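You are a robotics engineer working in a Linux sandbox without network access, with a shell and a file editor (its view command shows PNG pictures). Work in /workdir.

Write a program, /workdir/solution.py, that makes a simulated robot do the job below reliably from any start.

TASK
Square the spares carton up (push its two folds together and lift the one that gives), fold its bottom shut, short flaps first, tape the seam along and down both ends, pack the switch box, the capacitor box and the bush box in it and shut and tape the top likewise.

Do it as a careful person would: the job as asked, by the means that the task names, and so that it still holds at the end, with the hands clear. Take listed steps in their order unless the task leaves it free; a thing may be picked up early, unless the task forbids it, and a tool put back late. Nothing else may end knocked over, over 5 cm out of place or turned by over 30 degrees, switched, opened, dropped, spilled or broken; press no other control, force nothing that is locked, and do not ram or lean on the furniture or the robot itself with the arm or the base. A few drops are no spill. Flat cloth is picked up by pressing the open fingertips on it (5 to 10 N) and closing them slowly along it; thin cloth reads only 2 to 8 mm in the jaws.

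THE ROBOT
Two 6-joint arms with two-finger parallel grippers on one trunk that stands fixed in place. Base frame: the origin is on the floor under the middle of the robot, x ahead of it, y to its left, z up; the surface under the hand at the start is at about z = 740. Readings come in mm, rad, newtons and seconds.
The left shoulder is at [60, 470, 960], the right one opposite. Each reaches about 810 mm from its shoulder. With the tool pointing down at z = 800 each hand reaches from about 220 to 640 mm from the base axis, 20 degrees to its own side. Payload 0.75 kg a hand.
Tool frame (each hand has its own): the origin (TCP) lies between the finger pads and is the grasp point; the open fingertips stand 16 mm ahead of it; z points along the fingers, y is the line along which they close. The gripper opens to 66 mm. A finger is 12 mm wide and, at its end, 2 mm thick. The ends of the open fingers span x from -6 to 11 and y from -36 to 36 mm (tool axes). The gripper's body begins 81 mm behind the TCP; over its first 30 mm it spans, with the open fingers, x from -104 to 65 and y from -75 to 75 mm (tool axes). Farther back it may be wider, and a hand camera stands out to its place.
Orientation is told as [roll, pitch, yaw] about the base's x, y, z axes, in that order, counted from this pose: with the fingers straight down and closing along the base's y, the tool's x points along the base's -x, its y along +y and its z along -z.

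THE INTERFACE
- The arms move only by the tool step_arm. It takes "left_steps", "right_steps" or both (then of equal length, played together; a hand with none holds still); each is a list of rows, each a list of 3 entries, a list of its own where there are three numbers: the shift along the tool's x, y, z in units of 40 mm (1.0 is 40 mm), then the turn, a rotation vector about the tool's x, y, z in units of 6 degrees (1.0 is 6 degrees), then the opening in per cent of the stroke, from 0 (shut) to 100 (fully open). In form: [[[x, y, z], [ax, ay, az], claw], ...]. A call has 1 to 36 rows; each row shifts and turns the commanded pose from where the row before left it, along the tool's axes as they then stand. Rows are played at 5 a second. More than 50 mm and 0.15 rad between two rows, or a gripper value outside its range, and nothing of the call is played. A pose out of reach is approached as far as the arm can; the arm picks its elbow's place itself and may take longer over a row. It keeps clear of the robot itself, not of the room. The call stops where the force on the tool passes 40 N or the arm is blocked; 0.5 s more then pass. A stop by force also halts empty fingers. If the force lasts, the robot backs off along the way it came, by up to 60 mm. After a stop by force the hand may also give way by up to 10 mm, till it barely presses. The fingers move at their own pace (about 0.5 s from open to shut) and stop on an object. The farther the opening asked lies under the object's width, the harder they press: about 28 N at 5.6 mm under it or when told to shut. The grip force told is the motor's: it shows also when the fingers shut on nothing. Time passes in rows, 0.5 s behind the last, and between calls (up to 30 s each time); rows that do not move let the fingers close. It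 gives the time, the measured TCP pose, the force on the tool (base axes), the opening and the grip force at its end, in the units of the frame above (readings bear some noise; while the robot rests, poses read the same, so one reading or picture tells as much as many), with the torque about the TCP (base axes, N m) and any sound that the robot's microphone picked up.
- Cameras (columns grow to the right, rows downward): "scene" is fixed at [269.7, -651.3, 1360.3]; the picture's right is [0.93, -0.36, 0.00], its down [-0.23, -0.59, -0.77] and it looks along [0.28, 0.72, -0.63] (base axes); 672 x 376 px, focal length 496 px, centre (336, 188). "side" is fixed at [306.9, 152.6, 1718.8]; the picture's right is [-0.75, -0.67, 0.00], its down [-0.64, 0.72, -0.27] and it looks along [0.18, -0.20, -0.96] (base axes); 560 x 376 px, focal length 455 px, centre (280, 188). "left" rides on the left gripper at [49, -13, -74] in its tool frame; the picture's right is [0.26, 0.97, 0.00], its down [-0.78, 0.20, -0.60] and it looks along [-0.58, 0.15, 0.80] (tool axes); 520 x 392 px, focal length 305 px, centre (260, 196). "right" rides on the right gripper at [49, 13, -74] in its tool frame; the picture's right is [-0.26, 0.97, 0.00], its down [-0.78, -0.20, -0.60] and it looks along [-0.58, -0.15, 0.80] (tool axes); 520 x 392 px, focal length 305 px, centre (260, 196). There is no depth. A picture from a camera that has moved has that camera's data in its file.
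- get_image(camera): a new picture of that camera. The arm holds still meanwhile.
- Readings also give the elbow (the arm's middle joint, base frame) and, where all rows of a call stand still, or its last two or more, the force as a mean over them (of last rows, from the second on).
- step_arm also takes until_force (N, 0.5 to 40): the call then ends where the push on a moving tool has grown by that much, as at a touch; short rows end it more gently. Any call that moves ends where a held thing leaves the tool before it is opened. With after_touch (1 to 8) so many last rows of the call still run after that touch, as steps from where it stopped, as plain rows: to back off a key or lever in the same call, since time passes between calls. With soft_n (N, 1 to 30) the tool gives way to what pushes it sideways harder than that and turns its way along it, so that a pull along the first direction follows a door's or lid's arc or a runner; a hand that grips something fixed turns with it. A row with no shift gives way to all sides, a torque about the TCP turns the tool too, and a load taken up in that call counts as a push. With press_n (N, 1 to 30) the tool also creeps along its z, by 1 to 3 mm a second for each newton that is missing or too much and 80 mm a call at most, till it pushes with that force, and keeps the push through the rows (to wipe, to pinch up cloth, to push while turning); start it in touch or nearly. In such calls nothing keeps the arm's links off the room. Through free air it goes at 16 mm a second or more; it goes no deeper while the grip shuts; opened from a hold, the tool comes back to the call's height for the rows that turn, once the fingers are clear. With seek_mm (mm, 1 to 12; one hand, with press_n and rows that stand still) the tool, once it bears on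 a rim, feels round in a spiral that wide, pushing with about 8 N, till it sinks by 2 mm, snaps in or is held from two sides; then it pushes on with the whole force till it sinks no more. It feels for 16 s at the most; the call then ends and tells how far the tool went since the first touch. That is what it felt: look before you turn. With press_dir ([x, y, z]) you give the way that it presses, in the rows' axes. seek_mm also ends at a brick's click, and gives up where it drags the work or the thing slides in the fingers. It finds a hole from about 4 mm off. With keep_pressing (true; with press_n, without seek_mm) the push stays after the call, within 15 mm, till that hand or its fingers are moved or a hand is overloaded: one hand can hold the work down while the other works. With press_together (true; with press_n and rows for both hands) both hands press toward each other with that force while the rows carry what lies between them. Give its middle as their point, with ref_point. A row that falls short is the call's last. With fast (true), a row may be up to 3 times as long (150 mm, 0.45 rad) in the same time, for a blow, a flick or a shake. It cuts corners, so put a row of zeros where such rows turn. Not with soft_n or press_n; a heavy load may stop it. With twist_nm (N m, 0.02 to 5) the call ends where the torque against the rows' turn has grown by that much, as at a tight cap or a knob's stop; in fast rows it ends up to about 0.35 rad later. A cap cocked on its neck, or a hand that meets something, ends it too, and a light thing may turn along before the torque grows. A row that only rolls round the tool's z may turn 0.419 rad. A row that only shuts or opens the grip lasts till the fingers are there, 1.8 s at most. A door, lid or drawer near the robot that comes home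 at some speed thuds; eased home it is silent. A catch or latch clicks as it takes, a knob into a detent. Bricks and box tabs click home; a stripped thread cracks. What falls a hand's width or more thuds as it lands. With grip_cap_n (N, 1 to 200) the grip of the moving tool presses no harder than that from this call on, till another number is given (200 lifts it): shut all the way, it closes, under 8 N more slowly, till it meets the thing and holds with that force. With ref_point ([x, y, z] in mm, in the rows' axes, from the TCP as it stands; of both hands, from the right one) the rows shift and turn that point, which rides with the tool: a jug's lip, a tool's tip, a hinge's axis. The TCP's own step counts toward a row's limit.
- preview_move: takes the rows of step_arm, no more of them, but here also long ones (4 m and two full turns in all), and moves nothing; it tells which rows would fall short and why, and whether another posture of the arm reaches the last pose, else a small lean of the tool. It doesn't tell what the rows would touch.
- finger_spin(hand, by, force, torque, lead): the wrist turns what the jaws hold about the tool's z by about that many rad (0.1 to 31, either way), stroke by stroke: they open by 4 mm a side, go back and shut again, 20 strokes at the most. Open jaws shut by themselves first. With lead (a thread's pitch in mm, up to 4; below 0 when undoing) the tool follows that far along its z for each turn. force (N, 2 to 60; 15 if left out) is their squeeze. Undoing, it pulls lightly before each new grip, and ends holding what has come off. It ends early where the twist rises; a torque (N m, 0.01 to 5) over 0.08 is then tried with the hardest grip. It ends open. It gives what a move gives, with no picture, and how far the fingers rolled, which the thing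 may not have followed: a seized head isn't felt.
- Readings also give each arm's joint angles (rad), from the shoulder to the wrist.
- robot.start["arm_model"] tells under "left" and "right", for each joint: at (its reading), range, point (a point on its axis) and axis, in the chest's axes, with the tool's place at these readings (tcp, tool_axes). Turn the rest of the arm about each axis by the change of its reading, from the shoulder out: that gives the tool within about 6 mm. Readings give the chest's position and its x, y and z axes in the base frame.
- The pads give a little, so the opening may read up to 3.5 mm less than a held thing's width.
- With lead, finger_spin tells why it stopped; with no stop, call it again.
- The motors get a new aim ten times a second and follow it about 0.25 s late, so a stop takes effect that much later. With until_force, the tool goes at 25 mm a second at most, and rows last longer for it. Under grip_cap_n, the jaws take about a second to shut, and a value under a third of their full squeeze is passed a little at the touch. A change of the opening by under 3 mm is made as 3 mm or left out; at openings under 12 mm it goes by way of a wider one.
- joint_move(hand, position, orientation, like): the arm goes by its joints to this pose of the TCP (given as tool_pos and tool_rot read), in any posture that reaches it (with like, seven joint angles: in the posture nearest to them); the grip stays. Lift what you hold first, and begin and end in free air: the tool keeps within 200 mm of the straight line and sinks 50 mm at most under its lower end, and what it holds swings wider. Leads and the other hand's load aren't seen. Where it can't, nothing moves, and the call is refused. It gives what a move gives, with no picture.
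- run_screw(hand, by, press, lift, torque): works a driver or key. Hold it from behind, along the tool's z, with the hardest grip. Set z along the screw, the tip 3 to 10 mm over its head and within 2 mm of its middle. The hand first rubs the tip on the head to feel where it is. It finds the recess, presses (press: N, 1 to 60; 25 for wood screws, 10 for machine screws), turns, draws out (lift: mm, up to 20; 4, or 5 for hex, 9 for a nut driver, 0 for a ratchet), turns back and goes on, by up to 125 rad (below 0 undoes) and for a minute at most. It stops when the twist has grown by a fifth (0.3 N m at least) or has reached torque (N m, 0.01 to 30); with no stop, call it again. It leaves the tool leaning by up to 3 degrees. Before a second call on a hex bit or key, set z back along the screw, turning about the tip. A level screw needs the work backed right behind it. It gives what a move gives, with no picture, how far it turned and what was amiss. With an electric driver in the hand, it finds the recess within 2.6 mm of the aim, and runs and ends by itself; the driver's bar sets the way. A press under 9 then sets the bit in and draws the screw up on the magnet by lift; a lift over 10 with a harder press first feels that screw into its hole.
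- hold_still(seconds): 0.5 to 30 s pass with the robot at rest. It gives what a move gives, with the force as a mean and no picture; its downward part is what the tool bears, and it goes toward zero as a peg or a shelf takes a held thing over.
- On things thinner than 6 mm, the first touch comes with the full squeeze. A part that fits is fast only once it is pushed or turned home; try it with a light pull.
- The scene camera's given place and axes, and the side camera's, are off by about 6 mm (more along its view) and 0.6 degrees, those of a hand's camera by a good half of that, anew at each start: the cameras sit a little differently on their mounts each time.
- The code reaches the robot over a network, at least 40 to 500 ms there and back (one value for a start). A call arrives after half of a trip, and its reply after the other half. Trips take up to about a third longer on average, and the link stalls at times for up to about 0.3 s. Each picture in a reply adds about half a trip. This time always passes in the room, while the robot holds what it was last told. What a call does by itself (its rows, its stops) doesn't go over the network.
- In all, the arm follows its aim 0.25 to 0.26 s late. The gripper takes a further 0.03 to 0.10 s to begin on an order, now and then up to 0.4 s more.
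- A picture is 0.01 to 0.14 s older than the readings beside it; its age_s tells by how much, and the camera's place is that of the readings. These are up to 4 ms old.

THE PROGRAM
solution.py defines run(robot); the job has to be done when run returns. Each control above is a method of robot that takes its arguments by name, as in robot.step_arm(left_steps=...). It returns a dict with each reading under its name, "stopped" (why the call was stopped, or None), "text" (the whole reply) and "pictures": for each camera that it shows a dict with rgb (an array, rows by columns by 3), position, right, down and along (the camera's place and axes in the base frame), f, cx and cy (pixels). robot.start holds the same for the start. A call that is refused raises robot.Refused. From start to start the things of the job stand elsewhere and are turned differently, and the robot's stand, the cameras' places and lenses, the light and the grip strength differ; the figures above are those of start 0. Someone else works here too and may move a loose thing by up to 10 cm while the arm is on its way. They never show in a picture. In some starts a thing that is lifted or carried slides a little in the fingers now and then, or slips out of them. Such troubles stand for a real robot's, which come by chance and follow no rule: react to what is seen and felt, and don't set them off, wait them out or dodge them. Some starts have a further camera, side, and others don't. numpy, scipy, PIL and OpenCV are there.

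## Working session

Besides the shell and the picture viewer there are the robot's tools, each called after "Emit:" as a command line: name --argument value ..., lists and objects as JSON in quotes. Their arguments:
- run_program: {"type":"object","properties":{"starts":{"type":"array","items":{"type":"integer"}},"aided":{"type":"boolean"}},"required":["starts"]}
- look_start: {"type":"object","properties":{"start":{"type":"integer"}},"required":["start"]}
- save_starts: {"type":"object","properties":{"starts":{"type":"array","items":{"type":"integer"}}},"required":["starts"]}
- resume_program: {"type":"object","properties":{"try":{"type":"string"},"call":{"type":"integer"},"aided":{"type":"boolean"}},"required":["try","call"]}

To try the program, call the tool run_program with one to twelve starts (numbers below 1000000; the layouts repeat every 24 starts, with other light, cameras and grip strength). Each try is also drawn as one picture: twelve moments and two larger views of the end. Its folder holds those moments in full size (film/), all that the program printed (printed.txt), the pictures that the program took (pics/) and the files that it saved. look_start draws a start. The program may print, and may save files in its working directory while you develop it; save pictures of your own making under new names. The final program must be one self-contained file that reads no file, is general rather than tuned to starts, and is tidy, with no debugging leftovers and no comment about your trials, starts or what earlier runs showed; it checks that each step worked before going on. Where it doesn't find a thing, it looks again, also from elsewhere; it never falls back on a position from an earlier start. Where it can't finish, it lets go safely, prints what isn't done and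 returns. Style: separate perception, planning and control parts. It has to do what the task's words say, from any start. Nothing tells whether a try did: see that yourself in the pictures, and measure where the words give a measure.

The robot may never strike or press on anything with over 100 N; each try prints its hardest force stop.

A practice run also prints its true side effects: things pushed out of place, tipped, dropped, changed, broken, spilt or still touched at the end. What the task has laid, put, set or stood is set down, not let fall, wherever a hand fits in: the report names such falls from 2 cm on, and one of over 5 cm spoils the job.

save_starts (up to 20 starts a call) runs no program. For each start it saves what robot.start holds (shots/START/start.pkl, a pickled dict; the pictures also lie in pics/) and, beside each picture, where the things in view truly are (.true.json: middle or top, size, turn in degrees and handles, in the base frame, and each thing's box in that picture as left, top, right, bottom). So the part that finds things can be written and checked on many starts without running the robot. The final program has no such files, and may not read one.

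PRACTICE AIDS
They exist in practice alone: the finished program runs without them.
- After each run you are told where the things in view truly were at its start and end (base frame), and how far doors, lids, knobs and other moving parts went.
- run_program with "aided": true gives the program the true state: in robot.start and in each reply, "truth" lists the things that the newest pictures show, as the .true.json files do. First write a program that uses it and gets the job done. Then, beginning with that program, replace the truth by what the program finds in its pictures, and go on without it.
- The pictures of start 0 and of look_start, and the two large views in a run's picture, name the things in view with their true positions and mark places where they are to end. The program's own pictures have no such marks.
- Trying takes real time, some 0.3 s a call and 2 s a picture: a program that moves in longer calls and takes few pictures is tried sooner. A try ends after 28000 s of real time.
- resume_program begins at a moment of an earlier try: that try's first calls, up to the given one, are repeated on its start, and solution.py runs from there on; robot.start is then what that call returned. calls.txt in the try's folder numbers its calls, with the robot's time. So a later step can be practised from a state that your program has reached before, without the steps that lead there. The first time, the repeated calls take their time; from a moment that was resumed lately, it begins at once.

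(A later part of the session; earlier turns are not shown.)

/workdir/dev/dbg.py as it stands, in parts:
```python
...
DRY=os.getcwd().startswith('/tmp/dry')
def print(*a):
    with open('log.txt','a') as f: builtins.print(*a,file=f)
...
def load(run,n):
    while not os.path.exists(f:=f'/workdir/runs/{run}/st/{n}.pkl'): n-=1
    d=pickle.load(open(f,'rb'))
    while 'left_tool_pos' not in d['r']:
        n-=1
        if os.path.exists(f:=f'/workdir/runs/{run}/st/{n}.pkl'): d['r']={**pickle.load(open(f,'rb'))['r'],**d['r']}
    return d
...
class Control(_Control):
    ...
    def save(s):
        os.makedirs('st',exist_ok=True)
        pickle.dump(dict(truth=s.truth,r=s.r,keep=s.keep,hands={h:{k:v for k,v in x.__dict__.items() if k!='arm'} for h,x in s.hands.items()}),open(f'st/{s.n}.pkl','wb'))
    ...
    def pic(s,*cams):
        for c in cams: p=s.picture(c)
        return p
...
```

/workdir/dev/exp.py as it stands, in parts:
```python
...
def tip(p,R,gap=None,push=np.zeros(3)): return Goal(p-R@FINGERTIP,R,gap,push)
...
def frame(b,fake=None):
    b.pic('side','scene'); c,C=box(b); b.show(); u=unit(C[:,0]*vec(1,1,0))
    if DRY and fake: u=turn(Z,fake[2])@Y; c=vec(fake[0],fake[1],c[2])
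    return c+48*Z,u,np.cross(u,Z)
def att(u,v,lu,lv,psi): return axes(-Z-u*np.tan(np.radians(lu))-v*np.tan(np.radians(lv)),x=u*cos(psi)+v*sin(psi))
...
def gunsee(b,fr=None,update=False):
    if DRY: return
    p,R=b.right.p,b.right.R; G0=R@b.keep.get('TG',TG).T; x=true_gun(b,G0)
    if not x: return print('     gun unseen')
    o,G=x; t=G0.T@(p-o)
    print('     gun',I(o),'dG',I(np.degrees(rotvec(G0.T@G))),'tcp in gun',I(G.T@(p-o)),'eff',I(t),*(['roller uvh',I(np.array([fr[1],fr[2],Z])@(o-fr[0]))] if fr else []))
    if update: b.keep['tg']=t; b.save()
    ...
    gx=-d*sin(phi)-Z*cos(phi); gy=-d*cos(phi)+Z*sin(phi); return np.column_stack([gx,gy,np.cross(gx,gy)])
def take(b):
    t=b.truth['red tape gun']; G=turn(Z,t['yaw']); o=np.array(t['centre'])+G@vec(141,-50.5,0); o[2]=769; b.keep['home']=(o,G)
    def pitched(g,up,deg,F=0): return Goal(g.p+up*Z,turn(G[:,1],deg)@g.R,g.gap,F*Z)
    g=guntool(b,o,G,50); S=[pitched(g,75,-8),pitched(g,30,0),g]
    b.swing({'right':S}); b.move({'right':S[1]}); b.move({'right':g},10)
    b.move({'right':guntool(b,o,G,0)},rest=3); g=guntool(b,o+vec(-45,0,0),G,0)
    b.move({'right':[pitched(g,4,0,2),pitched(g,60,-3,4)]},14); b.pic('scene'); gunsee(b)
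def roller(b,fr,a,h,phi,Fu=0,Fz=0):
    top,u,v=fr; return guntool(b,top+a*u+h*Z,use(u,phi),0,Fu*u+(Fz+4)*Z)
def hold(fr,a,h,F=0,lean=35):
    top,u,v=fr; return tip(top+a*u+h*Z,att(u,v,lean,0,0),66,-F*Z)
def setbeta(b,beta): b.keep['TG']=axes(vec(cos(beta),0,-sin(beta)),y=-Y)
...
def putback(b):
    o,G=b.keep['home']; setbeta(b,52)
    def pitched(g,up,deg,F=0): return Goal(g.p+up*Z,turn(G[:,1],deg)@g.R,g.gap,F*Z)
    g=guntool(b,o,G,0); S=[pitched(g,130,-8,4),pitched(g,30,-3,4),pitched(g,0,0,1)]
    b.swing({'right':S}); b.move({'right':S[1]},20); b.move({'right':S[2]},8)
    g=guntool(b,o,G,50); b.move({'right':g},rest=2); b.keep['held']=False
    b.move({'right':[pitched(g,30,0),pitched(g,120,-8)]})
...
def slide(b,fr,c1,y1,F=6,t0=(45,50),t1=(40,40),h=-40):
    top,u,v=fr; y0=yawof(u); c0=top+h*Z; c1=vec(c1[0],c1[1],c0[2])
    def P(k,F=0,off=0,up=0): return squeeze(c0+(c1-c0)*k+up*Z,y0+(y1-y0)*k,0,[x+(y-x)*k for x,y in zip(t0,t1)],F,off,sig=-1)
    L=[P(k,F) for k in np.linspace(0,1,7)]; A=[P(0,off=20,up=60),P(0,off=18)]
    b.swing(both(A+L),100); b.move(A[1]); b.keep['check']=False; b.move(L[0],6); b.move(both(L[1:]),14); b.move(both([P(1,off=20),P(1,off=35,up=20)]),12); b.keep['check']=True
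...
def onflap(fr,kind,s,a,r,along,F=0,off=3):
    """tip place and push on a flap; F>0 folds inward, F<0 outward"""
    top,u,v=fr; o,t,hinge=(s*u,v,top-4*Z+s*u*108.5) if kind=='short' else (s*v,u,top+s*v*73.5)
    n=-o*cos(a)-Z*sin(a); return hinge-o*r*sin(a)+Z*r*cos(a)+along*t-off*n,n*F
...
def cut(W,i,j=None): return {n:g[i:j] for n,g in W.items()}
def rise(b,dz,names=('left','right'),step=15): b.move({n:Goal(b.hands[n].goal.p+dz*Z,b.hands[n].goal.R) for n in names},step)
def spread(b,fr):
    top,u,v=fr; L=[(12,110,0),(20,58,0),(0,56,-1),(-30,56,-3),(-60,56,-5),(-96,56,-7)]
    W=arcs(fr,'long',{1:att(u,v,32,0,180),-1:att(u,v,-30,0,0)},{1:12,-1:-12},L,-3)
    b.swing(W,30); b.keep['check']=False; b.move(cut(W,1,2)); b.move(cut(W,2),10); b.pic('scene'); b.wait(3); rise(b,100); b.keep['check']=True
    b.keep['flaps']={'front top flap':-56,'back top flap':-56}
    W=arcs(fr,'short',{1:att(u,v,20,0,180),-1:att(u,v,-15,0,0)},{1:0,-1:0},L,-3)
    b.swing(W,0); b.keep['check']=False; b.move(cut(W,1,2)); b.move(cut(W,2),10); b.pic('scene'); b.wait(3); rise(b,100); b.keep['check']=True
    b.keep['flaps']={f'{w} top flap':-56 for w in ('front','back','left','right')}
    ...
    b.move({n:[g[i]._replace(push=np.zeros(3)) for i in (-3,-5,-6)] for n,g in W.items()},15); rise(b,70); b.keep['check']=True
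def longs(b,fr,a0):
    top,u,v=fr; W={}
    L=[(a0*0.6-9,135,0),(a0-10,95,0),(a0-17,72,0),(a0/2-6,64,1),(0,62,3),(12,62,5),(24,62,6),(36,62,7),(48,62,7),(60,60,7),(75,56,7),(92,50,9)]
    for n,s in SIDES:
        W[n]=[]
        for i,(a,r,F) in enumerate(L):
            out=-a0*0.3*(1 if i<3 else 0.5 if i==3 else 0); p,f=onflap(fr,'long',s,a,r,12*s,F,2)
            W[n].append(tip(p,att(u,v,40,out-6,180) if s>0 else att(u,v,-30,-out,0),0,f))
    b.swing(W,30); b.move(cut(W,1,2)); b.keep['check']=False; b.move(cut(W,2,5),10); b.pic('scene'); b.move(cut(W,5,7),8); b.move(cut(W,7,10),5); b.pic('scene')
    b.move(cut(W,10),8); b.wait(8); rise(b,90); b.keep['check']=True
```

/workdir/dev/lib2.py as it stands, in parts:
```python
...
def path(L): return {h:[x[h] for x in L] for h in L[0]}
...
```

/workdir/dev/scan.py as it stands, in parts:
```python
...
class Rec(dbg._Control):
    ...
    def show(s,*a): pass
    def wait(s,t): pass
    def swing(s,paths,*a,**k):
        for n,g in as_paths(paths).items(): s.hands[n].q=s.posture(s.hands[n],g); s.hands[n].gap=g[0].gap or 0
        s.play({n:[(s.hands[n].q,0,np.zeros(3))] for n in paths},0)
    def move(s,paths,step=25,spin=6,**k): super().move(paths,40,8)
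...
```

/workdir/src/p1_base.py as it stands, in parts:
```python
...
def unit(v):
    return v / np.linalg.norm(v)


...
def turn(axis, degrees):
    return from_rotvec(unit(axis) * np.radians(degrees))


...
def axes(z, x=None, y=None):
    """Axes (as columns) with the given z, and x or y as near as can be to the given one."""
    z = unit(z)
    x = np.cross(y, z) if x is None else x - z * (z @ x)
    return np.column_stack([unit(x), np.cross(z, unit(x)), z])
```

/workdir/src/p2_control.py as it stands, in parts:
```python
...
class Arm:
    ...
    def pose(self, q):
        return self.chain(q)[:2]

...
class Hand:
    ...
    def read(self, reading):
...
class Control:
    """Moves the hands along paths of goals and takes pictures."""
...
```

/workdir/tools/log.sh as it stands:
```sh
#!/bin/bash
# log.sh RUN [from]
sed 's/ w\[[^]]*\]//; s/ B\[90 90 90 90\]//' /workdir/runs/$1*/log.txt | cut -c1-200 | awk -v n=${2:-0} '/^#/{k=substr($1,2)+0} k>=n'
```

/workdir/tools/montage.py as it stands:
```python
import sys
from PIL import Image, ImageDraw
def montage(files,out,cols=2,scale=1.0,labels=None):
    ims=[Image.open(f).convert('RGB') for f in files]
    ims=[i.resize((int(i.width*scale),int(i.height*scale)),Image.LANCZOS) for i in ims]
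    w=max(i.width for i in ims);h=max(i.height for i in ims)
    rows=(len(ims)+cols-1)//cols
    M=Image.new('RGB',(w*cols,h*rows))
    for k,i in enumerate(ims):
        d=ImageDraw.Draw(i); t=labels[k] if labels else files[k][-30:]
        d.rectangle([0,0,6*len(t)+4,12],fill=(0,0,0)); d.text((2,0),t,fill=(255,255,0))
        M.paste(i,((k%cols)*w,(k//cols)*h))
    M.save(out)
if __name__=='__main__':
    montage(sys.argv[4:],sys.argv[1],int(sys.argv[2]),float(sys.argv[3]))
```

View /workdir/runs/054_start22/film.png

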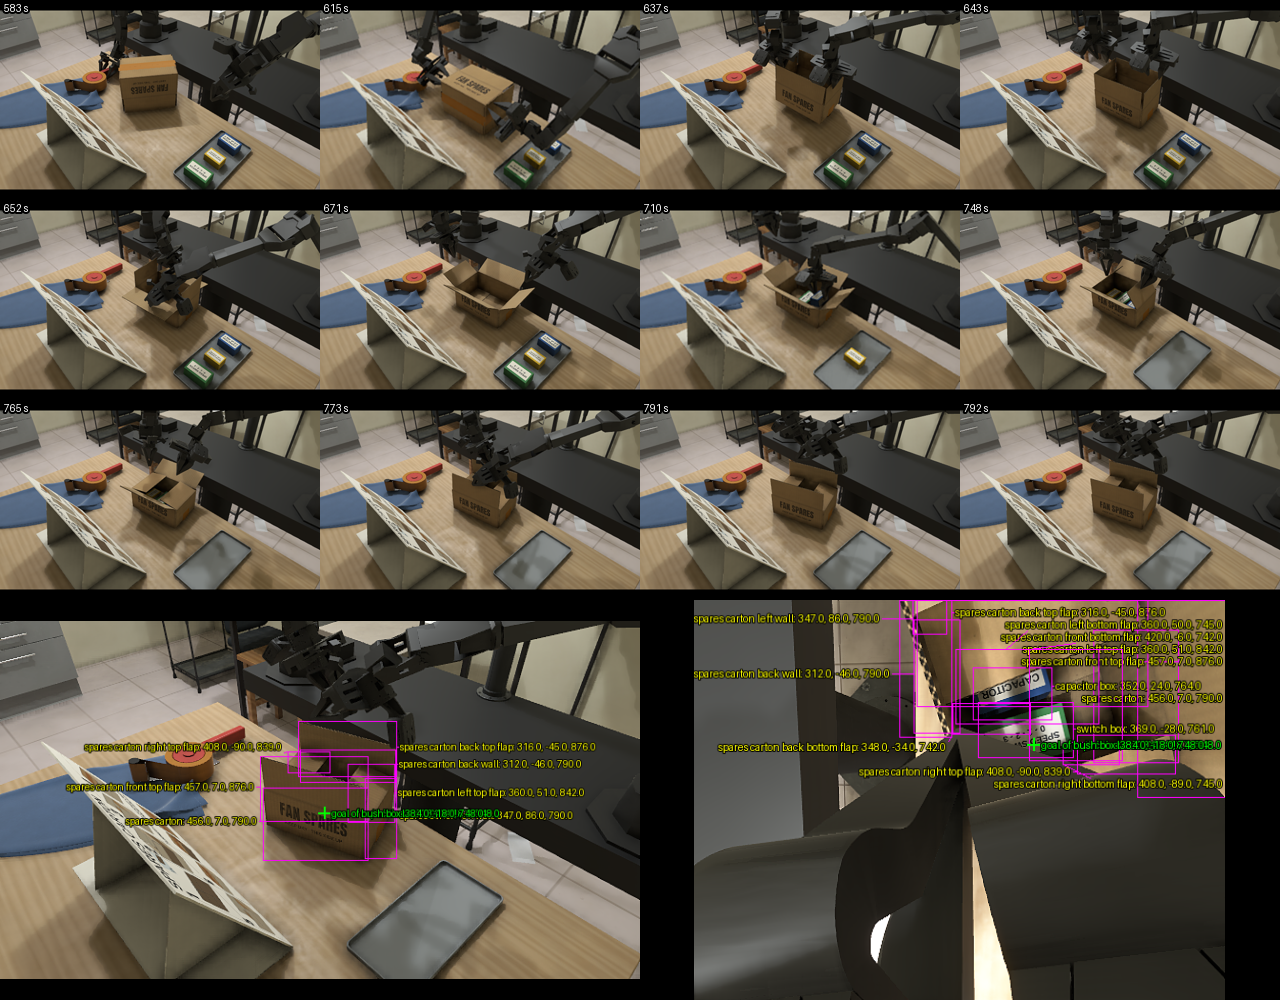

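```bash
cd /workdir
cat >> dev/exp.py <<'E'
def straddle(b,fr):
    top,u,v=fr; W={}
    L=[(-6,135,0,0),(-9,85,0,0),(-12,50,0,0),(0,43,1,1),(12,43,3,2),(25,45,6,2),(40,48,7,3),(55,53,7,3)]
    for n,s in SIDES:
        d=unit(37*s*u+30*s*v-48*Z); z=-unit(48*s*u+37*Z); R=axes(z,y=d)
        if R[:,0]@v>0: R=axes(z,y=-d)
        W[n]=[]
        for a,r,F,D in L:
            p,f=onflap(fr,'long',-s,a,r,12*s,F,5); W[n].append(tip(p+34*d+max(0,r-50)*(a<0)*0.6*s*u,R,66,f-D*Z))
    b.swing(W,30); b.move(cut(W,1,3),15); b.pic('scene'); b.keep['check']=False; b.move(cut(W,3,5),8); b.move(cut(W,5,7),8); b.move(cut(W,7),8); b.pic('scene','left'); b.wait(4)
    b.move({n:[g[i]._replace(push=np.zeros(3)) for i in (6,5)]+[Goal(g[5].p-g[5].R[:,2]*60+35*Z,g[5].R),Goal(g[5].p-g[5].R[:,2]*70+80*Z,g[5].R)] for n,g in W.items()},12); b.keep['check']=True
E
cat > solution.py <<'E'
import sys; sys.path.insert(0,'/workdir/dev')
from exp import *
def run(robot):
    b=Control(robot,'054_start22',322); b.keep['flaps']={}
    straddle(b,frame(b)); b.keep['flaps']={'front top flap':30,'back top flap':30}
    longs(b,frame(b),10); b.keep['flaps']={}
    frame(b)
E
python tools/dry.py 054_start22 322 | cut -c1-200
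```

```text
#324 #325 
Q 326 l.finger|back top flap:-1 r.finger|front top flap:-1 l.finger|left top flap:0 r.rail|front top flap:6 l.rail|back top flap:7
#326 #328 #329 #330 
   UNREACH 334 left [310 59 989] [0 0 0] 1.1 room 0.03 [ 0.9  0.   2.1 -2.1 -0.3  3. ]
#334 #336 #337 #338 #339 #341 
Q 342 l.cam|r.cam:19
#342 
Q 344 l.cam|r.cam:16
#344 
Q 346 l.cam|r.cam:20
#346 #348 took 44
```

```bash
cd /workdir; python - <<'E'
s=open('dev/exp.py').read()
s=s.replace("L=[(-6,135,0,0),(-9,85,0,0),(-12,50,0,0),(0,43,1,1),(12,43,3,2),(25,45,6,2),(40,48,7,3),(55,53,7,3)]","L=[(-6,135,0,0),(-10,85,0,0),(-15,55,0,0),(0,39,1,1),(12,38,3,2),(25,40,6,2),(38,44,7,3),(50,48,7,3)]")
s=s.replace("d=unit(37*s*u+30*s*v-48*Z); z=-unit(48*s*u+37*Z)","d=unit(32*s*u+42*s*v-42*Z); z=-unit(42*s*u+32*Z)")
s=s.replace("onflap(fr,'long',-s,a,r,12*s,F,5)","onflap(fr,'long',-s,a,r,18*s,F,5)").replace("+max(0,r-50)*(a<0)*0.6*s*u","+max(0,r-55)*(a<0)*0.4*s*u")
s=s.replace("[Goal(g[5].p-g[5].R[:,2]*60+35*Z,g[5].R),Goal(g[5].p-g[5].R[:,2]*70+80*Z,g[5].R)]","[Goal(g[5].p-g[5].R[:,2]*45+25*Z,g[5].R),Goal(g[5].p-g[5].R[:,2]*45+80*Z,g[5].R)]")
open('dev/exp.py','w').write(s)
E
python tools/dry.py 054_start22 322 | cut -c1-200
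```

```text
#324 #325 #326 #328 #329 #330 #334 #336 #337 #338 #339 #341 
Q 342 l.cam|r.cam:19
#342 
Q 344 l.cam|r.cam:16
#344 
Q 346 l.cam|r.cam:20
#346 #348 took 44
```

Emit:
resume_program --try "054_start22" --call 322 --aided true

```text
start 22: the program ran to its end; ended at 842 s after 26 calls; force stops 2, the hardest at 43 N; side effects: work shorts was pushed out of place; picture: runs/055_start22/film.png
truly, at the start (base frame, mm): spares carton middle [452.0, 30.0, 742.0], turned -90.0 degrees; switch box middle [537.0, 285.0, 762.0], turned -87.0 degrees; spares carton inside top [410.0, 30.0, 818.0], turned -90.0 degrees; capacitor box middle [367.0, 285.0, 761.0], turned -93.0 degrees; bush box middle [452.0, 285.0, 759.0], turned -90.0 degrees; spares tray middle [452.0, 285.0, 746.0], turned -90.0 degrees; spares carton back bottom flap middle [366.0, -120.0, 751.0], turned to 0.0 degrees (shut 90.0, open 0.0); spares carton front bottom flap middle [366.0, 30.0, 742.0], turned to 0.0 degrees (shut 90.0, open 0.0); spares carton left bottom flap middle [370.0, 65.0, 748.0], turned to 0.0 degrees (shut 90.0, open 0.0); spares carton back wall middle [452.0, -120.0, 751.0], turned to 178.0 degrees (shut 90.0, open 0.0); spares carton left wall middle [452.0, 65.0, 748.0], turned to 2.0 degrees (shut 90.0, open 0.0); spares carton back top flap middle [539.0, -120.0, 751.0], turned to 0.0 degrees (shut 90.0, open 0.0); spares carton front top flap middle [539.0, 30.0, 742.0], turned to 0.0 degrees (shut 90.0, open 0.0); spares carton left top flap middle [535.0, 65.0, 748.0], turned to 0.0 degrees (shut 90.0, open 0.0); leaflet middle [742.0, -45.0, 873.0], turned -90.0 degrees; red tape gun middle [472.0, -375.0, 769.0], turned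 0.0 degrees
truly, at the end (base frame, mm): spares carton middle [455.0, -25.0, 790.0], turned -74.0 degrees; switch box middle [366.0, -55.0, 761.0], turned -167.0 degrees; spares carton inside top [382.0, -47.0, 748.0], turned -74.0 degrees; capacitor box middle [352.0, -3.0, 764.0], turned -163.0 degrees; spares carton back top flap middle [336.0, -64.0, 864.0], turned to 47.4 degrees (shut 90.0, open 0.0); spares carton front top flap middle [454.0, -25.0, 876.0], turned to 1.2 degrees (shut 90.0, open 0.0); spares carton right top flap middle [402.0, -119.0, 836.0], turned to 87.9 degrees (shut 90.0, open 0.0); spares carton left top flap middle [362.0, 23.0, 837.0], turned to 85.5 degrees (shut 90.0, open 0.0); spares carton back wall middle [309.0, -72.0, 790.0], turned to 91.4 degrees (shut 90.0, open 0.0); spares carton left wall middle [350.0, 59.0, 790.0], turned to 88.6 degrees (shut 90.0, open 0.0); spares carton back bottom flap middle [345.0, -61.0, 742.0], turned to 90.0 degrees (shut 90.0, open 0.0); spares carton right bottom flap middle [402.0, -119.0, 745.0], turned to 89.7 degrees (shut 90.0, open 0.0); spares carton front bottom flap middle [419.0, -36.0, 742.0], turned to 90.0 degrees (shut 90.0, open 0.0); spares carton left bottom flap middle [362.0, 22.0, 745.0], turned to 89.7 degrees (shut 90.0, open 0.0); red tape gun middle [475.0, -379.0, 772.0], turned 5.0 degrees; leaflet middle [742.0, -45.0, 873.0], turned -90.0 degrees
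truly, parts that move: spares carton back bottom flap turns from 90 (shut) to 0 (open) degrees: 0 at the start, 0 to 90.2 on the way, 90 at the end; spares carton front bottom flap turns from 90 (shut) to 0 (open) degrees: 0 at the start, 0 to 90 on the way, 90 at the end; spares carton left bottom flap turns from 90 (shut) to 0 (open) degrees: 0 at the start, 0 to 89.9 on the way, 89.7 at the end; spares carton back wall turns from 90 (shut) to 0 (open) degrees: 178 at the start, 90.9 to 178 on the way, 91.4 at the end; spares carton left wall turns from 90 (shut) to 0 (open) degrees: 2 at the start, 2 to 89.1 on the way, 88.6 at the end; spares carton back top flap turns from 90 (shut) to 0 (open) degrees: 0 at the start, -103.8 to 90.3 on the way, 47.4 at the end; spares carton front top flap turns from 90 (shut) to 0 (open) degrees: 0 at the start, -92.6 to 39 on the way, 1.2 at the end; spares carton left top flap turns from 90 (shut) to 0 (open) degrees: 0 at the start, -98.6 to 131.4 on the way, 85.5 at the end
```

```bash
cd /workdir; tools/log.sh 055; ls runs/055_start22/pics/*.png | tail -14
```

```text
#324 791s || [384 -22 790] y20 a89 T[-2 6 78 83]
#325 798s |l [289 28 972] e[-1 0 11] F[0 0 0] |r [479 -74 975] e[1 -2 15] F[-5 -2 -1] || [384 -22 790] y20 a89 T[-2 6 78 83]
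#326 800s |l [301 -16 922] e[0 -14 44] F[-5 6 21] |r [471 -41 893] e[4 0 14] F[-1 -1 0] || [394 -44 790] y21 a89 T[-2 19 79 83]
#328 802s |l [305 -21 919] e[-17 -27 54] F[-17 8 29] |r [459 -49 885] e[13 0 20] F[12 7 2] || [398 -47 790] y21 a89 T[11 21 80 84]
#329 804s |l [309 -22 917] e[-32 -35 53] F[-23 6 31] |r [454 -61 884] e[27 -5 20] F[22 13 5] || [395 -55 790] y18 a89 T[13 25 81 85]
#330 805s |l [314 -22 915] e[-37 -39 54] F[-21 3 31] |r [452 -66 883] e[34 -7 22] F[21 15 7] || [394 -58 790] y16 a89 T[15 29 82 86]
#334 814s |l [318 43 981] e[-1 0 9] F[0 -1 -1] |r [449 -86 983] e[0 -1 11] F[0 1 -2] || [381 -49 790] y17 a89 B[90 90 - 90] T[6 41 85 88]
#336 814s || [381 -49 790] y17 a89 B[90 90 - 90] T[6 41 85 88]
#337 820s |l [452 -5 999] e[-1 -1 14] F[-4 3 -1] |r [309 -93 995] e[0 -1 8] F[2 2 0] || [381 -49 790] y17 a89 B[90 90 - 90] T[6 41 85 88]
#338 821s |l [445 -7 960] e[0 -1 14] F[0 0 1] |r [315 -88 956] e[-1 1 9] F[0 1 2] || [381 -49 790] y17 a89 B[90 90 - 90] T[6 41 85 88]
#339 823s |l [441 -12 926] e[-5 -6 14] F[-1 2 2] |r [318 -90 924] e[3 1 10] F[1 1 1] || [381 -49 790] y17 a89 B[90 90 - 90] T[6 41 85 88]
#341 825s |l [403 -26 913] e[-19 -12 5] F[2 -3 -2] |r [348 -88 919] e[9 -5 9] F[-4 -2 0] || [381 -49 790] y17 a89 B[90 90 - 90] T[6 41 85 88]
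#342 828s |l [383 -27 884] e[-13 -5 2] F[0 -1 2] |r [371 -78 891] e[6 -4 8] F[-4 -3 3] || [381 -49 790] y17 a89 B[90 90 - 90] T[6 62 87 88]
#344 830s |l [395 -21 854] e[-1 0 4] F[0 -2 6] |r [373 -78 859] e[8 -3 7] F[2 -1 8] || [381 -49 790] y17 a89 B[90 90 - 90] T[1 90 90 90]
#346 841s |l [396 -22 950] e[0 -1 9] F[-1 0 -3] |r [367 -77 952] e[2 -2 10] F[0 0 -2] || [382 -49 790] y17 a89 B[90 90 - 90] T[1 47 86 88]
#348 841s || [382 -49 790] y17 a89 B[- 90 - 90] T[1 47 86 88]
runs/055_start22/pics/388_scene.png
runs/055_start22/pics/389_side.png
runs/055_start22/pics/390_scene.png
runs/055_start22/pics/393_scene.png
runs/055_start22/pics/397_scene.png
runs/055_start22/pics/398_left.png
runs/055_start22/pics/401_side.png
runs/055_start22/pics/402_scene.png
runs/055_start22/pics/406_scene.png
runs/055_start22/pics/409_scene.png
runs/055_start22/pics/413_side.png
runs/055_start22/pics/414_scene.png
```

```bash
cd /workdir; cat tools/crop.py; python tools/montage.py view/a.png 2 1 runs/055_start22/pics/{393_scene,398_left}.png; python - <<'E'
from PIL import Image
a=Image.open('/workdir/runs/055_start22/pics/393_scene.png').crop((200,0,480,260)).resize((700,650),Image.LANCZOS)
b=Image.open('/workdir/runs/055_start22/pics/398_left.png')
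c=Image.new('RGB',(1220,650)); c.paste(a,(0,0)); c.paste(b,(700,0)); c.save('/workdir/view/a.png')
E
```

```text
"""crop.py regex x0 y0 x1 y1 scale cols [skip] -> view/a.png from the last run"""
import cv2,numpy as np,glob,sys,re,os
R=sorted(glob.glob('/workdir/runs/*/'))[-int(os.environ.get('K',1))]; a=sys.argv; x0,y0,x1,y1=map(int,a[2:6]); k=float(a[6]); n=int(a[7])
fs=[f for f in sorted(glob.glob(R+'pics/*.png')) if '/000_' not in f and re.search(a[1],os.path.basename(f))][int(a[8]) if len(a)>8 else 0:]
ims=[cv2.putText(cv2.resize(cv2.imread(f)[y0:y1,x0:x1],None,fx=k,fy=k,interpolation=cv2.INTER_CUBIC),os.path.basename(f)[:-4],(3,14),0,0.5,(0,255,255),1) for f in fs]
while len(ims)%n: ims.append(ims[0]*0)
cv2.imwrite('/workdir/view/a.png',np.vstack([np.hstack(ims[i:i+n]) for i in range(0,len(ims),n)]))
```

View /workdir/view/a.png

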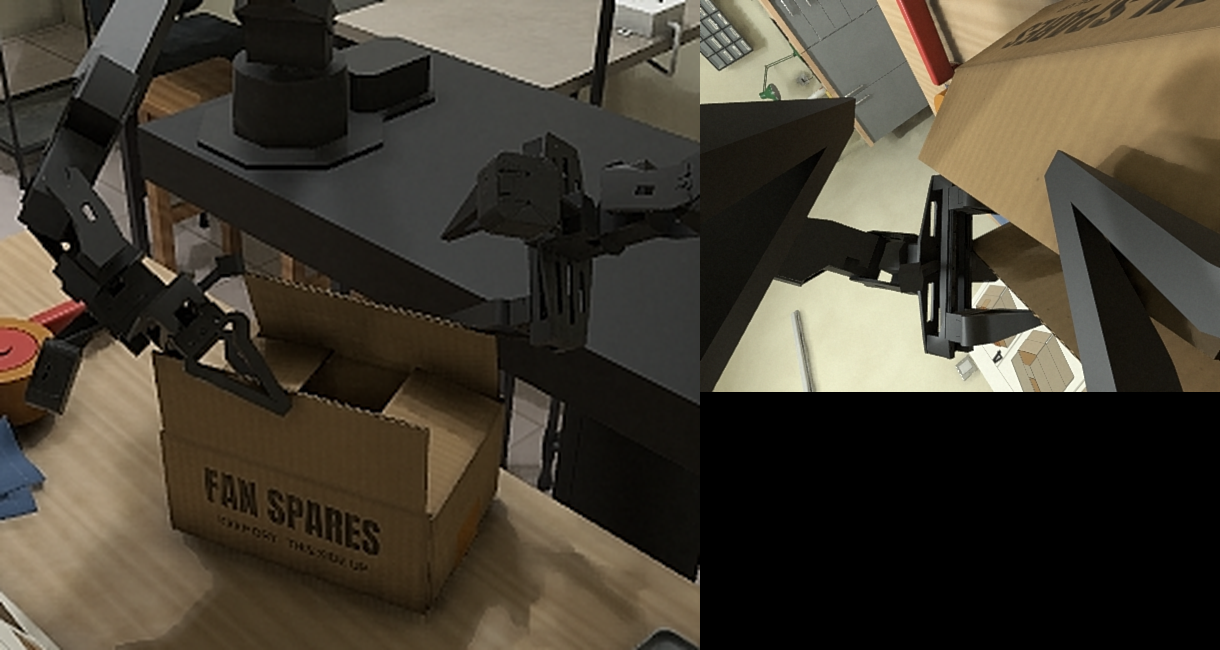

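```bash
cd /workdir
python - <<'E'
s=open('dev/exp.py').read()
a=s.index("def longs(b"); e=s.index("def straddle")
s=s[:a]+'''def longs(b,fr,a0):
    top,u,v=fr; W={}
    L=[(a0*0.6-14,135,0),(a0-16,95,0),(a0-20,68,0),(a0/2-8,62,1),(0,62,3),(14,62,6),(24,62,8),(32,62,9),(40,62,9),(48,62,7),(60,60,7),(75,56,7),(92,50,9)]
    for n,s in SIDES:
        W[n]=[]
        for i,(a,r,F) in enumerate(L):
            out=-a0*0.3*(1 if i<3 else 0.5 if i==3 else 0); p,f=onflap(fr,'long',s,a,r,s*np.clip(a-45,0,30)*0.6,F,2)
            W[n].append(tip(p,att(u,v,40,out-6,180) if s>0 else att(u,v,-30,-out,0),0,f))
    b.swing(W,30); b.move(cut(W,1,2)); b.keep['check']=False; b.move(cut(W,2,6),10)
    for i in (6,7,8):
        b.move(cut(W,i,i+1),5)
        for k in range(5):
            lag=(b.left.p-b.right.p-W['left'][i].p+W['right'][i].p)@v; print('lag',round(lag))
            if lag<18: break
            b.wait(3); b.show(['left','right'])
    b.move(cut(W,9),8); b.wait(8); rise(b,90); b.keep['check']=True
'''+s[e:]
open('dev/exp.py','w').write(s)
E
cat > solution.py <<'E'
import sys; sys.path.insert(0,'/workdir/dev')
from exp import *
def run(robot):
    b=Control(robot,'054_start22',310)
    longs(b,frame(b),-54); b.keep['flaps']={}
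    frame(b)
    if not DRY: print(robot.preview_move(left_steps=[[[0,0,0],[0,0,0],0]]),b.left.aim)
E
python tools/dry.py 054_start22 310 | cut -c1-200
```

```text
#312 
   UNREACH 313 left [548 3 942] [-30 20 -65] 12.3 room 0.05 [0.6 1.1 0.5 0.6 1.4 2.4]
#313 #314 #315 #316 #317 #318 
Q 319 l.cam|r.cam:14
#319 #321 #323 took 26
```

Emit:
resume_program --try "054_start22" --call 310 --aided true

```text
start 22: the program ran to its end; ended at 801 s after 16 calls; force stops 0; side effects: work shorts was pushed out of place; picture: runs/056_start22/film.png
truly, at the start (base frame, mm): spares carton middle [452.0, 30.0, 742.0], turned -90.0 degrees; switch box middle [537.0, 285.0, 762.0], turned -87.0 degrees; spares carton inside top [410.0, 30.0, 818.0], turned -90.0 degrees; capacitor box middle [367.0, 285.0, 761.0], turned -93.0 degrees; bush box middle [452.0, 285.0, 759.0], turned -90.0 degrees; spares tray middle [452.0, 285.0, 746.0], turned -90.0 degrees; spares carton back bottom flap middle [366.0, -120.0, 751.0], turned to 0.0 degrees (shut 90.0, open 0.0); spares carton front bottom flap middle [366.0, 30.0, 742.0], turned to 0.0 degrees (shut 90.0, open 0.0); spares carton left bottom flap middle [370.0, 65.0, 748.0], turned to 0.0 degrees (shut 90.0, open 0.0); spares carton back wall middle [452.0, -120.0, 751.0], turned to 178.0 degrees (shut 90.0, open 0.0); spares carton left wall middle [452.0, 65.0, 748.0], turned to 2.0 degrees (shut 90.0, open 0.0); spares carton back top flap middle [539.0, -120.0, 751.0], turned to 0.0 degrees (shut 90.0, open 0.0); spares carton front top flap middle [539.0, 30.0, 742.0], turned to 0.0 degrees (shut 90.0, open 0.0); spares carton left top flap middle [535.0, 65.0, 748.0], turned to 0.0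 degrees (shut 90.0, open 0.0); leaflet middle [742.0, -45.0, 873.0], turned -90.0 degrees; red tape gun middle [472.0, -375.0, 769.0], turned 0.0 degrees
truly, at the end (base frame, mm): spares carton middle [444.0, -10.0, 790.0], turned -71.0 degrees; switch box middle [355.0, -42.0, 762.0], turned -167.0 degrees; spares carton inside top [372.0, -35.0, 748.0], turned -71.0 degrees; capacitor box middle [337.0, 9.0, 764.0], turned -163.0 degrees; bush box middle [379.0, -102.0, 762.0], turned -168.0 degrees; spares carton back top flap middle [326.0, -51.0, 864.0], turned to 47.6 degrees (shut 90.0, open 0.0); spares carton front top flap middle [416.0, -20.0, 862.0], turned to 51.4 degrees (shut 90.0, open 0.0); spares carton right top flap middle [395.0, -105.0, 836.0], turned to 86.9 degrees (shut 90.0, open 0.0); spares carton left top flap middle [348.0, 35.0, 836.0], turned to 87.2 degrees (shut 90.0, open 0.0); spares carton back wall middle [299.0, -60.0, 790.0], turned to 90.3 degrees (shut 90.0, open 0.0); spares carton left wall middle [336.0, 71.0, 790.0], turned to 89.7 degrees (shut 90.0, open 0.0); spares carton back bottom flap middle [335.0, -47.0, 742.0], turned to 90.0 degrees (shut 90.0, open 0.0); spares carton right bottom flap middle [395.0, -105.0, 745.0], turned to 89.7 degrees (shut 90.0, open 0.0); spares carton front bottom flap middle [408.0, -22.0, 742.0], turned to 90.0 degrees (shut 90.0, open 0.0); spares carton left bottom flap middle [348.0, 35.0, 745.0], turned to 89.7 degrees (shut 90.0, open 0.0); spares tray middle [452.0, 285.0, 746.0], turned -90.0 degrees
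truly, parts that move: spares carton back bottom flap turns from 90 (shut) to 0 (open) degrees: 0 at the start, 0 to 90.2 on the way, 90 at the end; spares carton front bottom flap turns from 90 (shut) to 0 (open) degrees: 0 at the start, 0 to 90 on the way, 90 at the end; spares carton left bottom flap turns from 90 (shut) to 0 (open) degrees: 0 at the start, 0 to 89.9 on the way, 89.7 at the end; spares carton back wall turns from 90 (shut) to 0 (open) degrees: 178 at the start, 90.3 to 178 on the way, 90.3 at the end; spares carton left wall turns from 90 (shut) to 0 (open) degrees: 2 at the start, 2 to 89.7 on the way, 89.7 at the end; spares carton back top flap turns from 90 (shut) to 0 (open) degrees: 0 at the start, -103.8 to 90.3 on the way, 47.6 at the end; spares carton front top flap turns from 90 (shut) to 0 (open) degrees: 0 at the start, -92.6 to 90.3 on the way, 51.4 at the end; spares carton left top flap turns from 90 (shut) to 0 (open) degrees: 0 at the start, -98.6 to 131.4 on the way, 87.2 at the end
```

```bash
cd /workdir; tools/log.sh 056; tail -12 runs/056_start22/log.txt | cut -c1-700 | grep -v '^#'
```

```text
#312 764s || [377 -36 790] y10 a87 T[-52 -59 78 83]
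   UNREACH 313 left [548 4 942] [-29 20 -65] 12.3 room 0.05 [0.6 1.1 0.5 0.6 1.4 2.4]
#313 769s |l [522 21 885] e[-26 17 -57] F[0 0 0] |r [205 -75 943] e[1 -2 0] F[1 3 -1] || [377 -36 790] y10 a87 T[-52 -59 78 83]
#314 770s |l [540 2 876] e[1 0 -5] F[7 -4 0] |r [213 -73 882] e[-1 -2 0] F[-1 0 0] || [377 -36 790] y10 a87 T[-52 -59 78 83]
#315 774s |l [446 -10 911] e[12 6 1] F[10 -2 1] |r [314 -56 913] e[-5 -3 0] F[-10 -6 3] || [371 -33 790] y17 a89 T[11 20 79 84]
#316 776s |l [446 -6 911] e[22 12 4] F[12 1 3] |r [319 -54 912] e[-11 -2 3] F[-14 -9 10] || [373 -30 790] y18 a89 T[12 21 80 84]
lag 35
#317 780s |l [440 -8 910] e[17 10 2] F[11 3 4] |r [324 -53 910] e[-6 -1 1] F[-8 -5 4] || [373 -30 790] y18 a89 T[16 25 82 85]
lag 24
#318 783s |l [415 -23 906] e[-9 -5 -1] F[4 1 0] |r [334 -58 909] e[5 -6 -1] F[-5 -3 2] || [371 -35 790] y19 a90 T[34 37 85 86]
lag -14
#319 784s |l [404 -26 900] e[-12 -7 -4] F[5 -2 2] |r [345 -58 904] e[8 -7 -2] F[-5 -2 2] || [371 -35 790] y19 a90 T[45 46 87 87]
lag -19
#320 786s |l [397 -27 892] e[-12 -7 -7] F[5 -3 2] |r [350 -56 898] e[6 -7 -3] F[-5 -2 3] || [371 -35 790] y19 a90 T[53 52 87 87]
lag -18
#321 789s |l [383 -11 850] e[-11 -7 0] F[-7 4 15] |r [360 -65 858] e[1 0 6] F[0 -1 18] || [371 -35 790] y19 a90 T[90 90 90 90]
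#323 800s |l [396 -3 936] e[1 1 -4] F[0 0 -2] |r [359 -67 941] e[0 -2 -1] F[1 0 -2] || [372 -35 790] y19 a90 T[51 48 87 87]
#325 800s || [372 -35 790] y19 a90 T[51 48 87 87]
{'stopped': None, 'text': 'every row is in reach', 'every row is in reach': '', 'truth': [{'name': 'spares carton', 'centre': [444.0, -10.0, 790.0], 'size': [220.0, 96.0, 4.0], 'yaw': -71.0, 'tilt': 9
       [-0.7, -0.2, -0.6],
       [ 0.7, -0.1, -0.7]]))
lag -14
lag -19
lag -18
{'stopped': None, 'text': 'every row is in reach', 'every row is in reach': '', 'truth': [{'name': 'spares carton', 'centre': [444.0, -10.0, 790.0], 'size': [220.0, 96.0, 4.0], 'yaw': -71.0, 'tilt': 90, 'foot_top_z': [742.0, 838.0]}, {'name': 'bush box', 'centre': [379.0, -102.0, 762.0], 'size': [60.0, 40.0, 30.0], 'yaw': -168.0, 'tilt': 0, 'foot_top_z': [747.0, 777.0]}, {'name': 'spares carton back top flap', 'centre': [326.0, -51.0, 864.0], 'handles': [[346.0, -44.0, 884.0]], 'moves': 'turns', 'axis': [-0.32, 0.95, 0.0], 'pivot': [299.0, -60.0, 838.0], 'now': 47.6, 'shut_open': [90.0, 0.0]}, {'name': 'spares carton front top flap', 'centre': [416.0, -20.0, 862.0], 'handles': [[394.0, -27.0
       [-0.7, -0.2, -0.6],
       [ 0.7, -0.1, -0.7]]))
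```

```bash
cd /workdir
for r in 038 039 042 045 048; do echo "== $r"; tail -n +4 runs/${r}_start22/solution.py | cut -c1-330; done
```

```text
== 038
    b=Control(robot,'037_start22',138)
    turnbox(b,frame(b),(415,-80),55); fr=frame(b,(415,-80,55))
    take(b); print('Q',b.right.q)
    b.swing({'left':hold(fr,70,75)})
    q0=b.right.q
    b.swing({'right':[roller(b,fr,-180,70,0),roller(b,fr,-160,-45,0),roller(b,fr,20,13,0),roller(b,fr,110,13,45),roller(b,fr,122,-45,50)]},step=25,spin=5)
    for k in np.linspace(0,1,7): p,R=b.right.arm.pose(q0+k*(b.right.q-q0)); print('Q',I(p),I(p-R@TG.T@tg),I(100*(R@TG.T)[:,2]))
    b.move({'right':roller(b,fr,-160,-45,0)},18); b.pic('scene','side'); gunsee(b,fr,True)
    b.move({'left':[hold(fr,70,35),hold(fr,70,15,8),hold(fr,70,2,16)]},8); frame(b)
    if DRY:
        for g in [roller(b,fr,-122,-45,0),roller(b,fr,-122,13,0),roller(b,fr,20,13,0),roller(b,fr,110,13,45),roller(b,fr,122,-45,50),roller(b,fr,130,-45,25)]: b.move({'right':g}); print('Q',b.right.q,I(b.right.arm.chain(b.right.q)[2][3]))
== 039
    b=Control(robot,'038_start22',153)
    setbeta(b,42); fr=frame(b)
    g=lambda x,z,F=0:guntool(b,vec(x,-340,z),use(-X,15),0,(4-F)*Z)
    b.swing({'right':[g(560,830),g(560,752),g(400,752)]},step=25,spin=5); b.pic('scene'); gunsee(b)
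    b.move({'right':g(560,752,6)},10); b.move({'right':g(400,752,6)},8); b.pic('scene'); gunsee(b)
    b.move({'right':g(400,900)},15); b.pic('scene'); gunsee(b)
    b.swing({'left':hold(fr,70,75)})
    S=[roller(b,fr,-122,-45,0),roller(b,fr,-122,13,0),roller(b,fr,20,13,0),roller(b,fr,110,13,45),roller(b,fr,122,-45,50),roller(b,fr,130,-45,25)]
    b.swing({'right':[roller(b,fr,-180,20,0)]+S},step=25,spin=5)
    b.move({'right':roller(b,fr,-160,-45,0)},18); b.pic('scene'); gunsee(b,fr,True)
    b.move({'left':[hold(fr,70,35),hold(fr,70,15,8),hold(fr,70,2,14)]},8); b.pic('left'); frame(b)
    if DRY:
        for g in S: b.move({'right':g}); print('Q',b.right.q,I(b.right.arm.chain(b.right.q)[2][3]))
== 042
    b=Control(robot,'039_start22',171)
    fr=frame(b); F=7
    def go(*L,step=6,**k):
        b.move({'right':[roller(b,fr,*x) for x in L]},step,**k); b.pic('scene'); gunsee(b,fr)
    go((-124,-45,0),(-122,-45,0,F))
    go((-122,-20,0,F,2))
    go((-122,2,0,F,2))
    go((-119,9,0,F,1),(-110,11,0,F-2,-1))
    go((-100,13,0,3,-6))
    go((-70,13.5,0,3,-8))
    go((-20,13.5,5,3,-8),step=12)
    go((15,13.5,10,3,-8),step=12); b.pic('left')
    b.move({'left':[hold(fr,70,5),hold(fr,110,60),hold(fr,190,90)]},15); b.pic('left','scene','side')
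    go((50,13.5,25,3,-8),step=8)
    go((90,13.5,45,3,-8),step=8); b.pic('left')
== 045
    b=Control(robot,'042_start22',182)
    fr=frame(b); F=6; top,u,v=fr
    def go(*L,step=6,**k):
        b.move({'right':[roller(b,fr,*x) for x in L]},step,**k); b.pic('scene'); gunsee(b,fr)
    a=-80; go((a,13.5,0,3,-7))
    for gap in (12,20,30):
        print('gap',gap)
        go((a,20,0,0,0),(a+gap,20,0,1,0)); a+=gap
        go((a,13.5,0,1,-7),(a+14,13.5,0,3,-7)); a+=14
    b.pic('side')
== 048
    b=Control(robot,'046_start22',192); b.keep['held']=True
    fr=frame(b); F=6; top,u,v=fr
    def go(*L,step=6,**k):
        b.move({'right':[roller(b,fr,*x) for x in L]},step,**k); b.pic('scene'); gunsee(b,fr)
    def side(a,w,h,F=0,gap=0): return tip(top+a*u+w*v+h*Z,att(u,v,22,45,0),gap,F*(0.25*v-Z))
    b.move({'left':[tip(top-20*u+150*v+50*Z,att(u,v,20,35,0),66),side(10,100,45),side(10,52,20),side(10,52,1,9)]},20)
    go((100,12,18,3,-6),step=8)
    go((120,11,20,3,-5),(136,8,20,2,-3))
    go((136,-6,22,1,-3),(122,-8,24,-6,-3))
    go((122,-14,47,-6,-3))
    go((122,-56,47,-6,-3))
    go((124,-56,32,-5,-1))
    go((150,-50,30,0,0),(160,50,20,0,0),step=15)
    b.pic('side')
```

```bash
cd /workdir; cat >> dev/exp.py <<'E'
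def tape(b,fr):
    top,u,v=fr
    def G(*L): return [roller(b,fr,*x) for x in L]
    def go(*L,step=6): b.move({'right':G(*L)},step); b.pic('scene'); gunsee(b,fr)
    def side(a,w,h,F=0): return tip(top+a*u+w*v+h*Z,att(u,v,22,45,0),0,F*(0.25*v-Z))
    b.swing({'left':[hold(fr,70,85),hold(fr,70,0)]},30); b.keep['check']=False
    b.move({'left':[hold(fr,70,40),hold(fr,70,15,8),hold(fr,70,2,14)]},8); b.keep['flaps']={f'{w} {e} flap':90 for w in ('front','back','left','right') for e in ('top','bottom') if (e=='top')==(top[2]<870)}; b.keep['check']=True
    setbeta(b,42)
    b.swing({'right':G((-180,20,0),(-122,-45,0),(-122,13,0),(20,13,0),(120,11,20),(122,-14,47),(122,-56,47),(130,-56,30))},60,step=25,spin=5)
    b.move({'right':G((-160,-45,0))},18); b.pic('scene'); gunsee(b,fr,True)
    go((-124,-45,0),(-122,-45,0,7))
    go((-122,2,0,7,2),(-119,9,0,7,1),(-110,11,0,5,-1),(-100,13,0,3,-6))
    go((-20,13.5,5,3,-8),(15,13.5,10,3,-8),step=12)
    b.move({'left':[hold(fr,70,5),hold(fr,110,60),tip(top+100*u+150*v+70*Z,att(u,v,25,25,0),66)]},15)
    go((80,13,12,3,-7),step=10)
    b.move({'left':[tip(top+20*u+150*v+55*Z,att(u,v,22,40,0),0),side(10,100,45),side(10,52,20),side(10,52,1,9)]},20)
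    go((100,12,18,3,-6),(120,11,20,3,-5),(136,8,20,2,-3),(136,-6,22,1,-3),(122,-8,24,-6,-3))
    go((122,-14,47,-6,-3),(122,-56,47,-6,-3))
    go((124,-56,32,-5,-1))
    go((150,-50,30,0,0),(160,50,20,0,0),step=15)
    b.move({'left':[side(10,52,30),side(30,150,70)]}); b.move({'right':G((0,110,0))})
E
sed -i "s/b.move({'right':\[pitched(g,4,0,2),pitched(g,60,-3,4)\]},14); b.pic/b.keep['held']=True; b.move({'right':[pitched(g,4,0,2),pitched(g,60,-3,4),pitched(g,130,-8,4)]},14); b.pic/; s/^def take(b):/def take(b):\n    setbeta(b,56); b.keep['tg']=tg/" dev/exp.py
cat > solution.py <<'E'
import sys; sys.path.insert(0,'/workdir/dev')
from exp import *
def fake(b,c,yaw):
    if DRY: C=turn(Z,yaw); b.keep['fake']=(vec(*c),C@np.column_stack([Y,-X,Z]))
def run(robot):
    b=Control(robot,'056_start22',325)
    slide(b,frame(b),(392,-100),55,t0=(40,40),t1=(45,50),h=-25); fake(b,(392,-100,790),55)
    rise(b,90); fr=frame(b,(392,-100,55))
    take(b); tape(b,fr); putback(b)
    frame(b)
E
python tools/dry.py 056_start22 325 | cut -c1-200 | grep -v '^#'
```

```text
   UNREACH 332 right [521 -190 845] [1 0 5] 0.8 room 0.02 [ 0.3  1.2  0.4  0.6  1.9 -2.1]
   UNREACH 333 right [521 -190 940] [-33 -12 -51] 14.3 room 0.0 [ 0.3  1.2  0.4  0.7  2.1 -1.9]
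Q 336 r.d405|back top flap:-1 r.d405|back wall:-1 r.d405|right top flap:2 r.rail|back top flap:5
Q 340 r.gun|table:1
Q 351 l.d405|r.gun:5
Q 353 l.d405|r.gun:5 l.d405|r.rail:17

   UNREACH 353 left [395 89 921] [57 58 9] 28.5 room 0.03 [ 0.7  0.3  1.7  3.  -0.7 -3. ]
   UNREACH 356 left [416 -40 850] [107 110 19] 49.3 room 0.03 [ 0.7  0.8  1.1  3.  -0.9 -3. ]
   UNREACH 365 left [456 52 919] [94 136 18] 50.3 room 0.03 [ 0.6  0.5  1.2  3.  -1.  -3. ]
Q 369 r.gun|table:-0
Q 370 r.gun|table:-0
```

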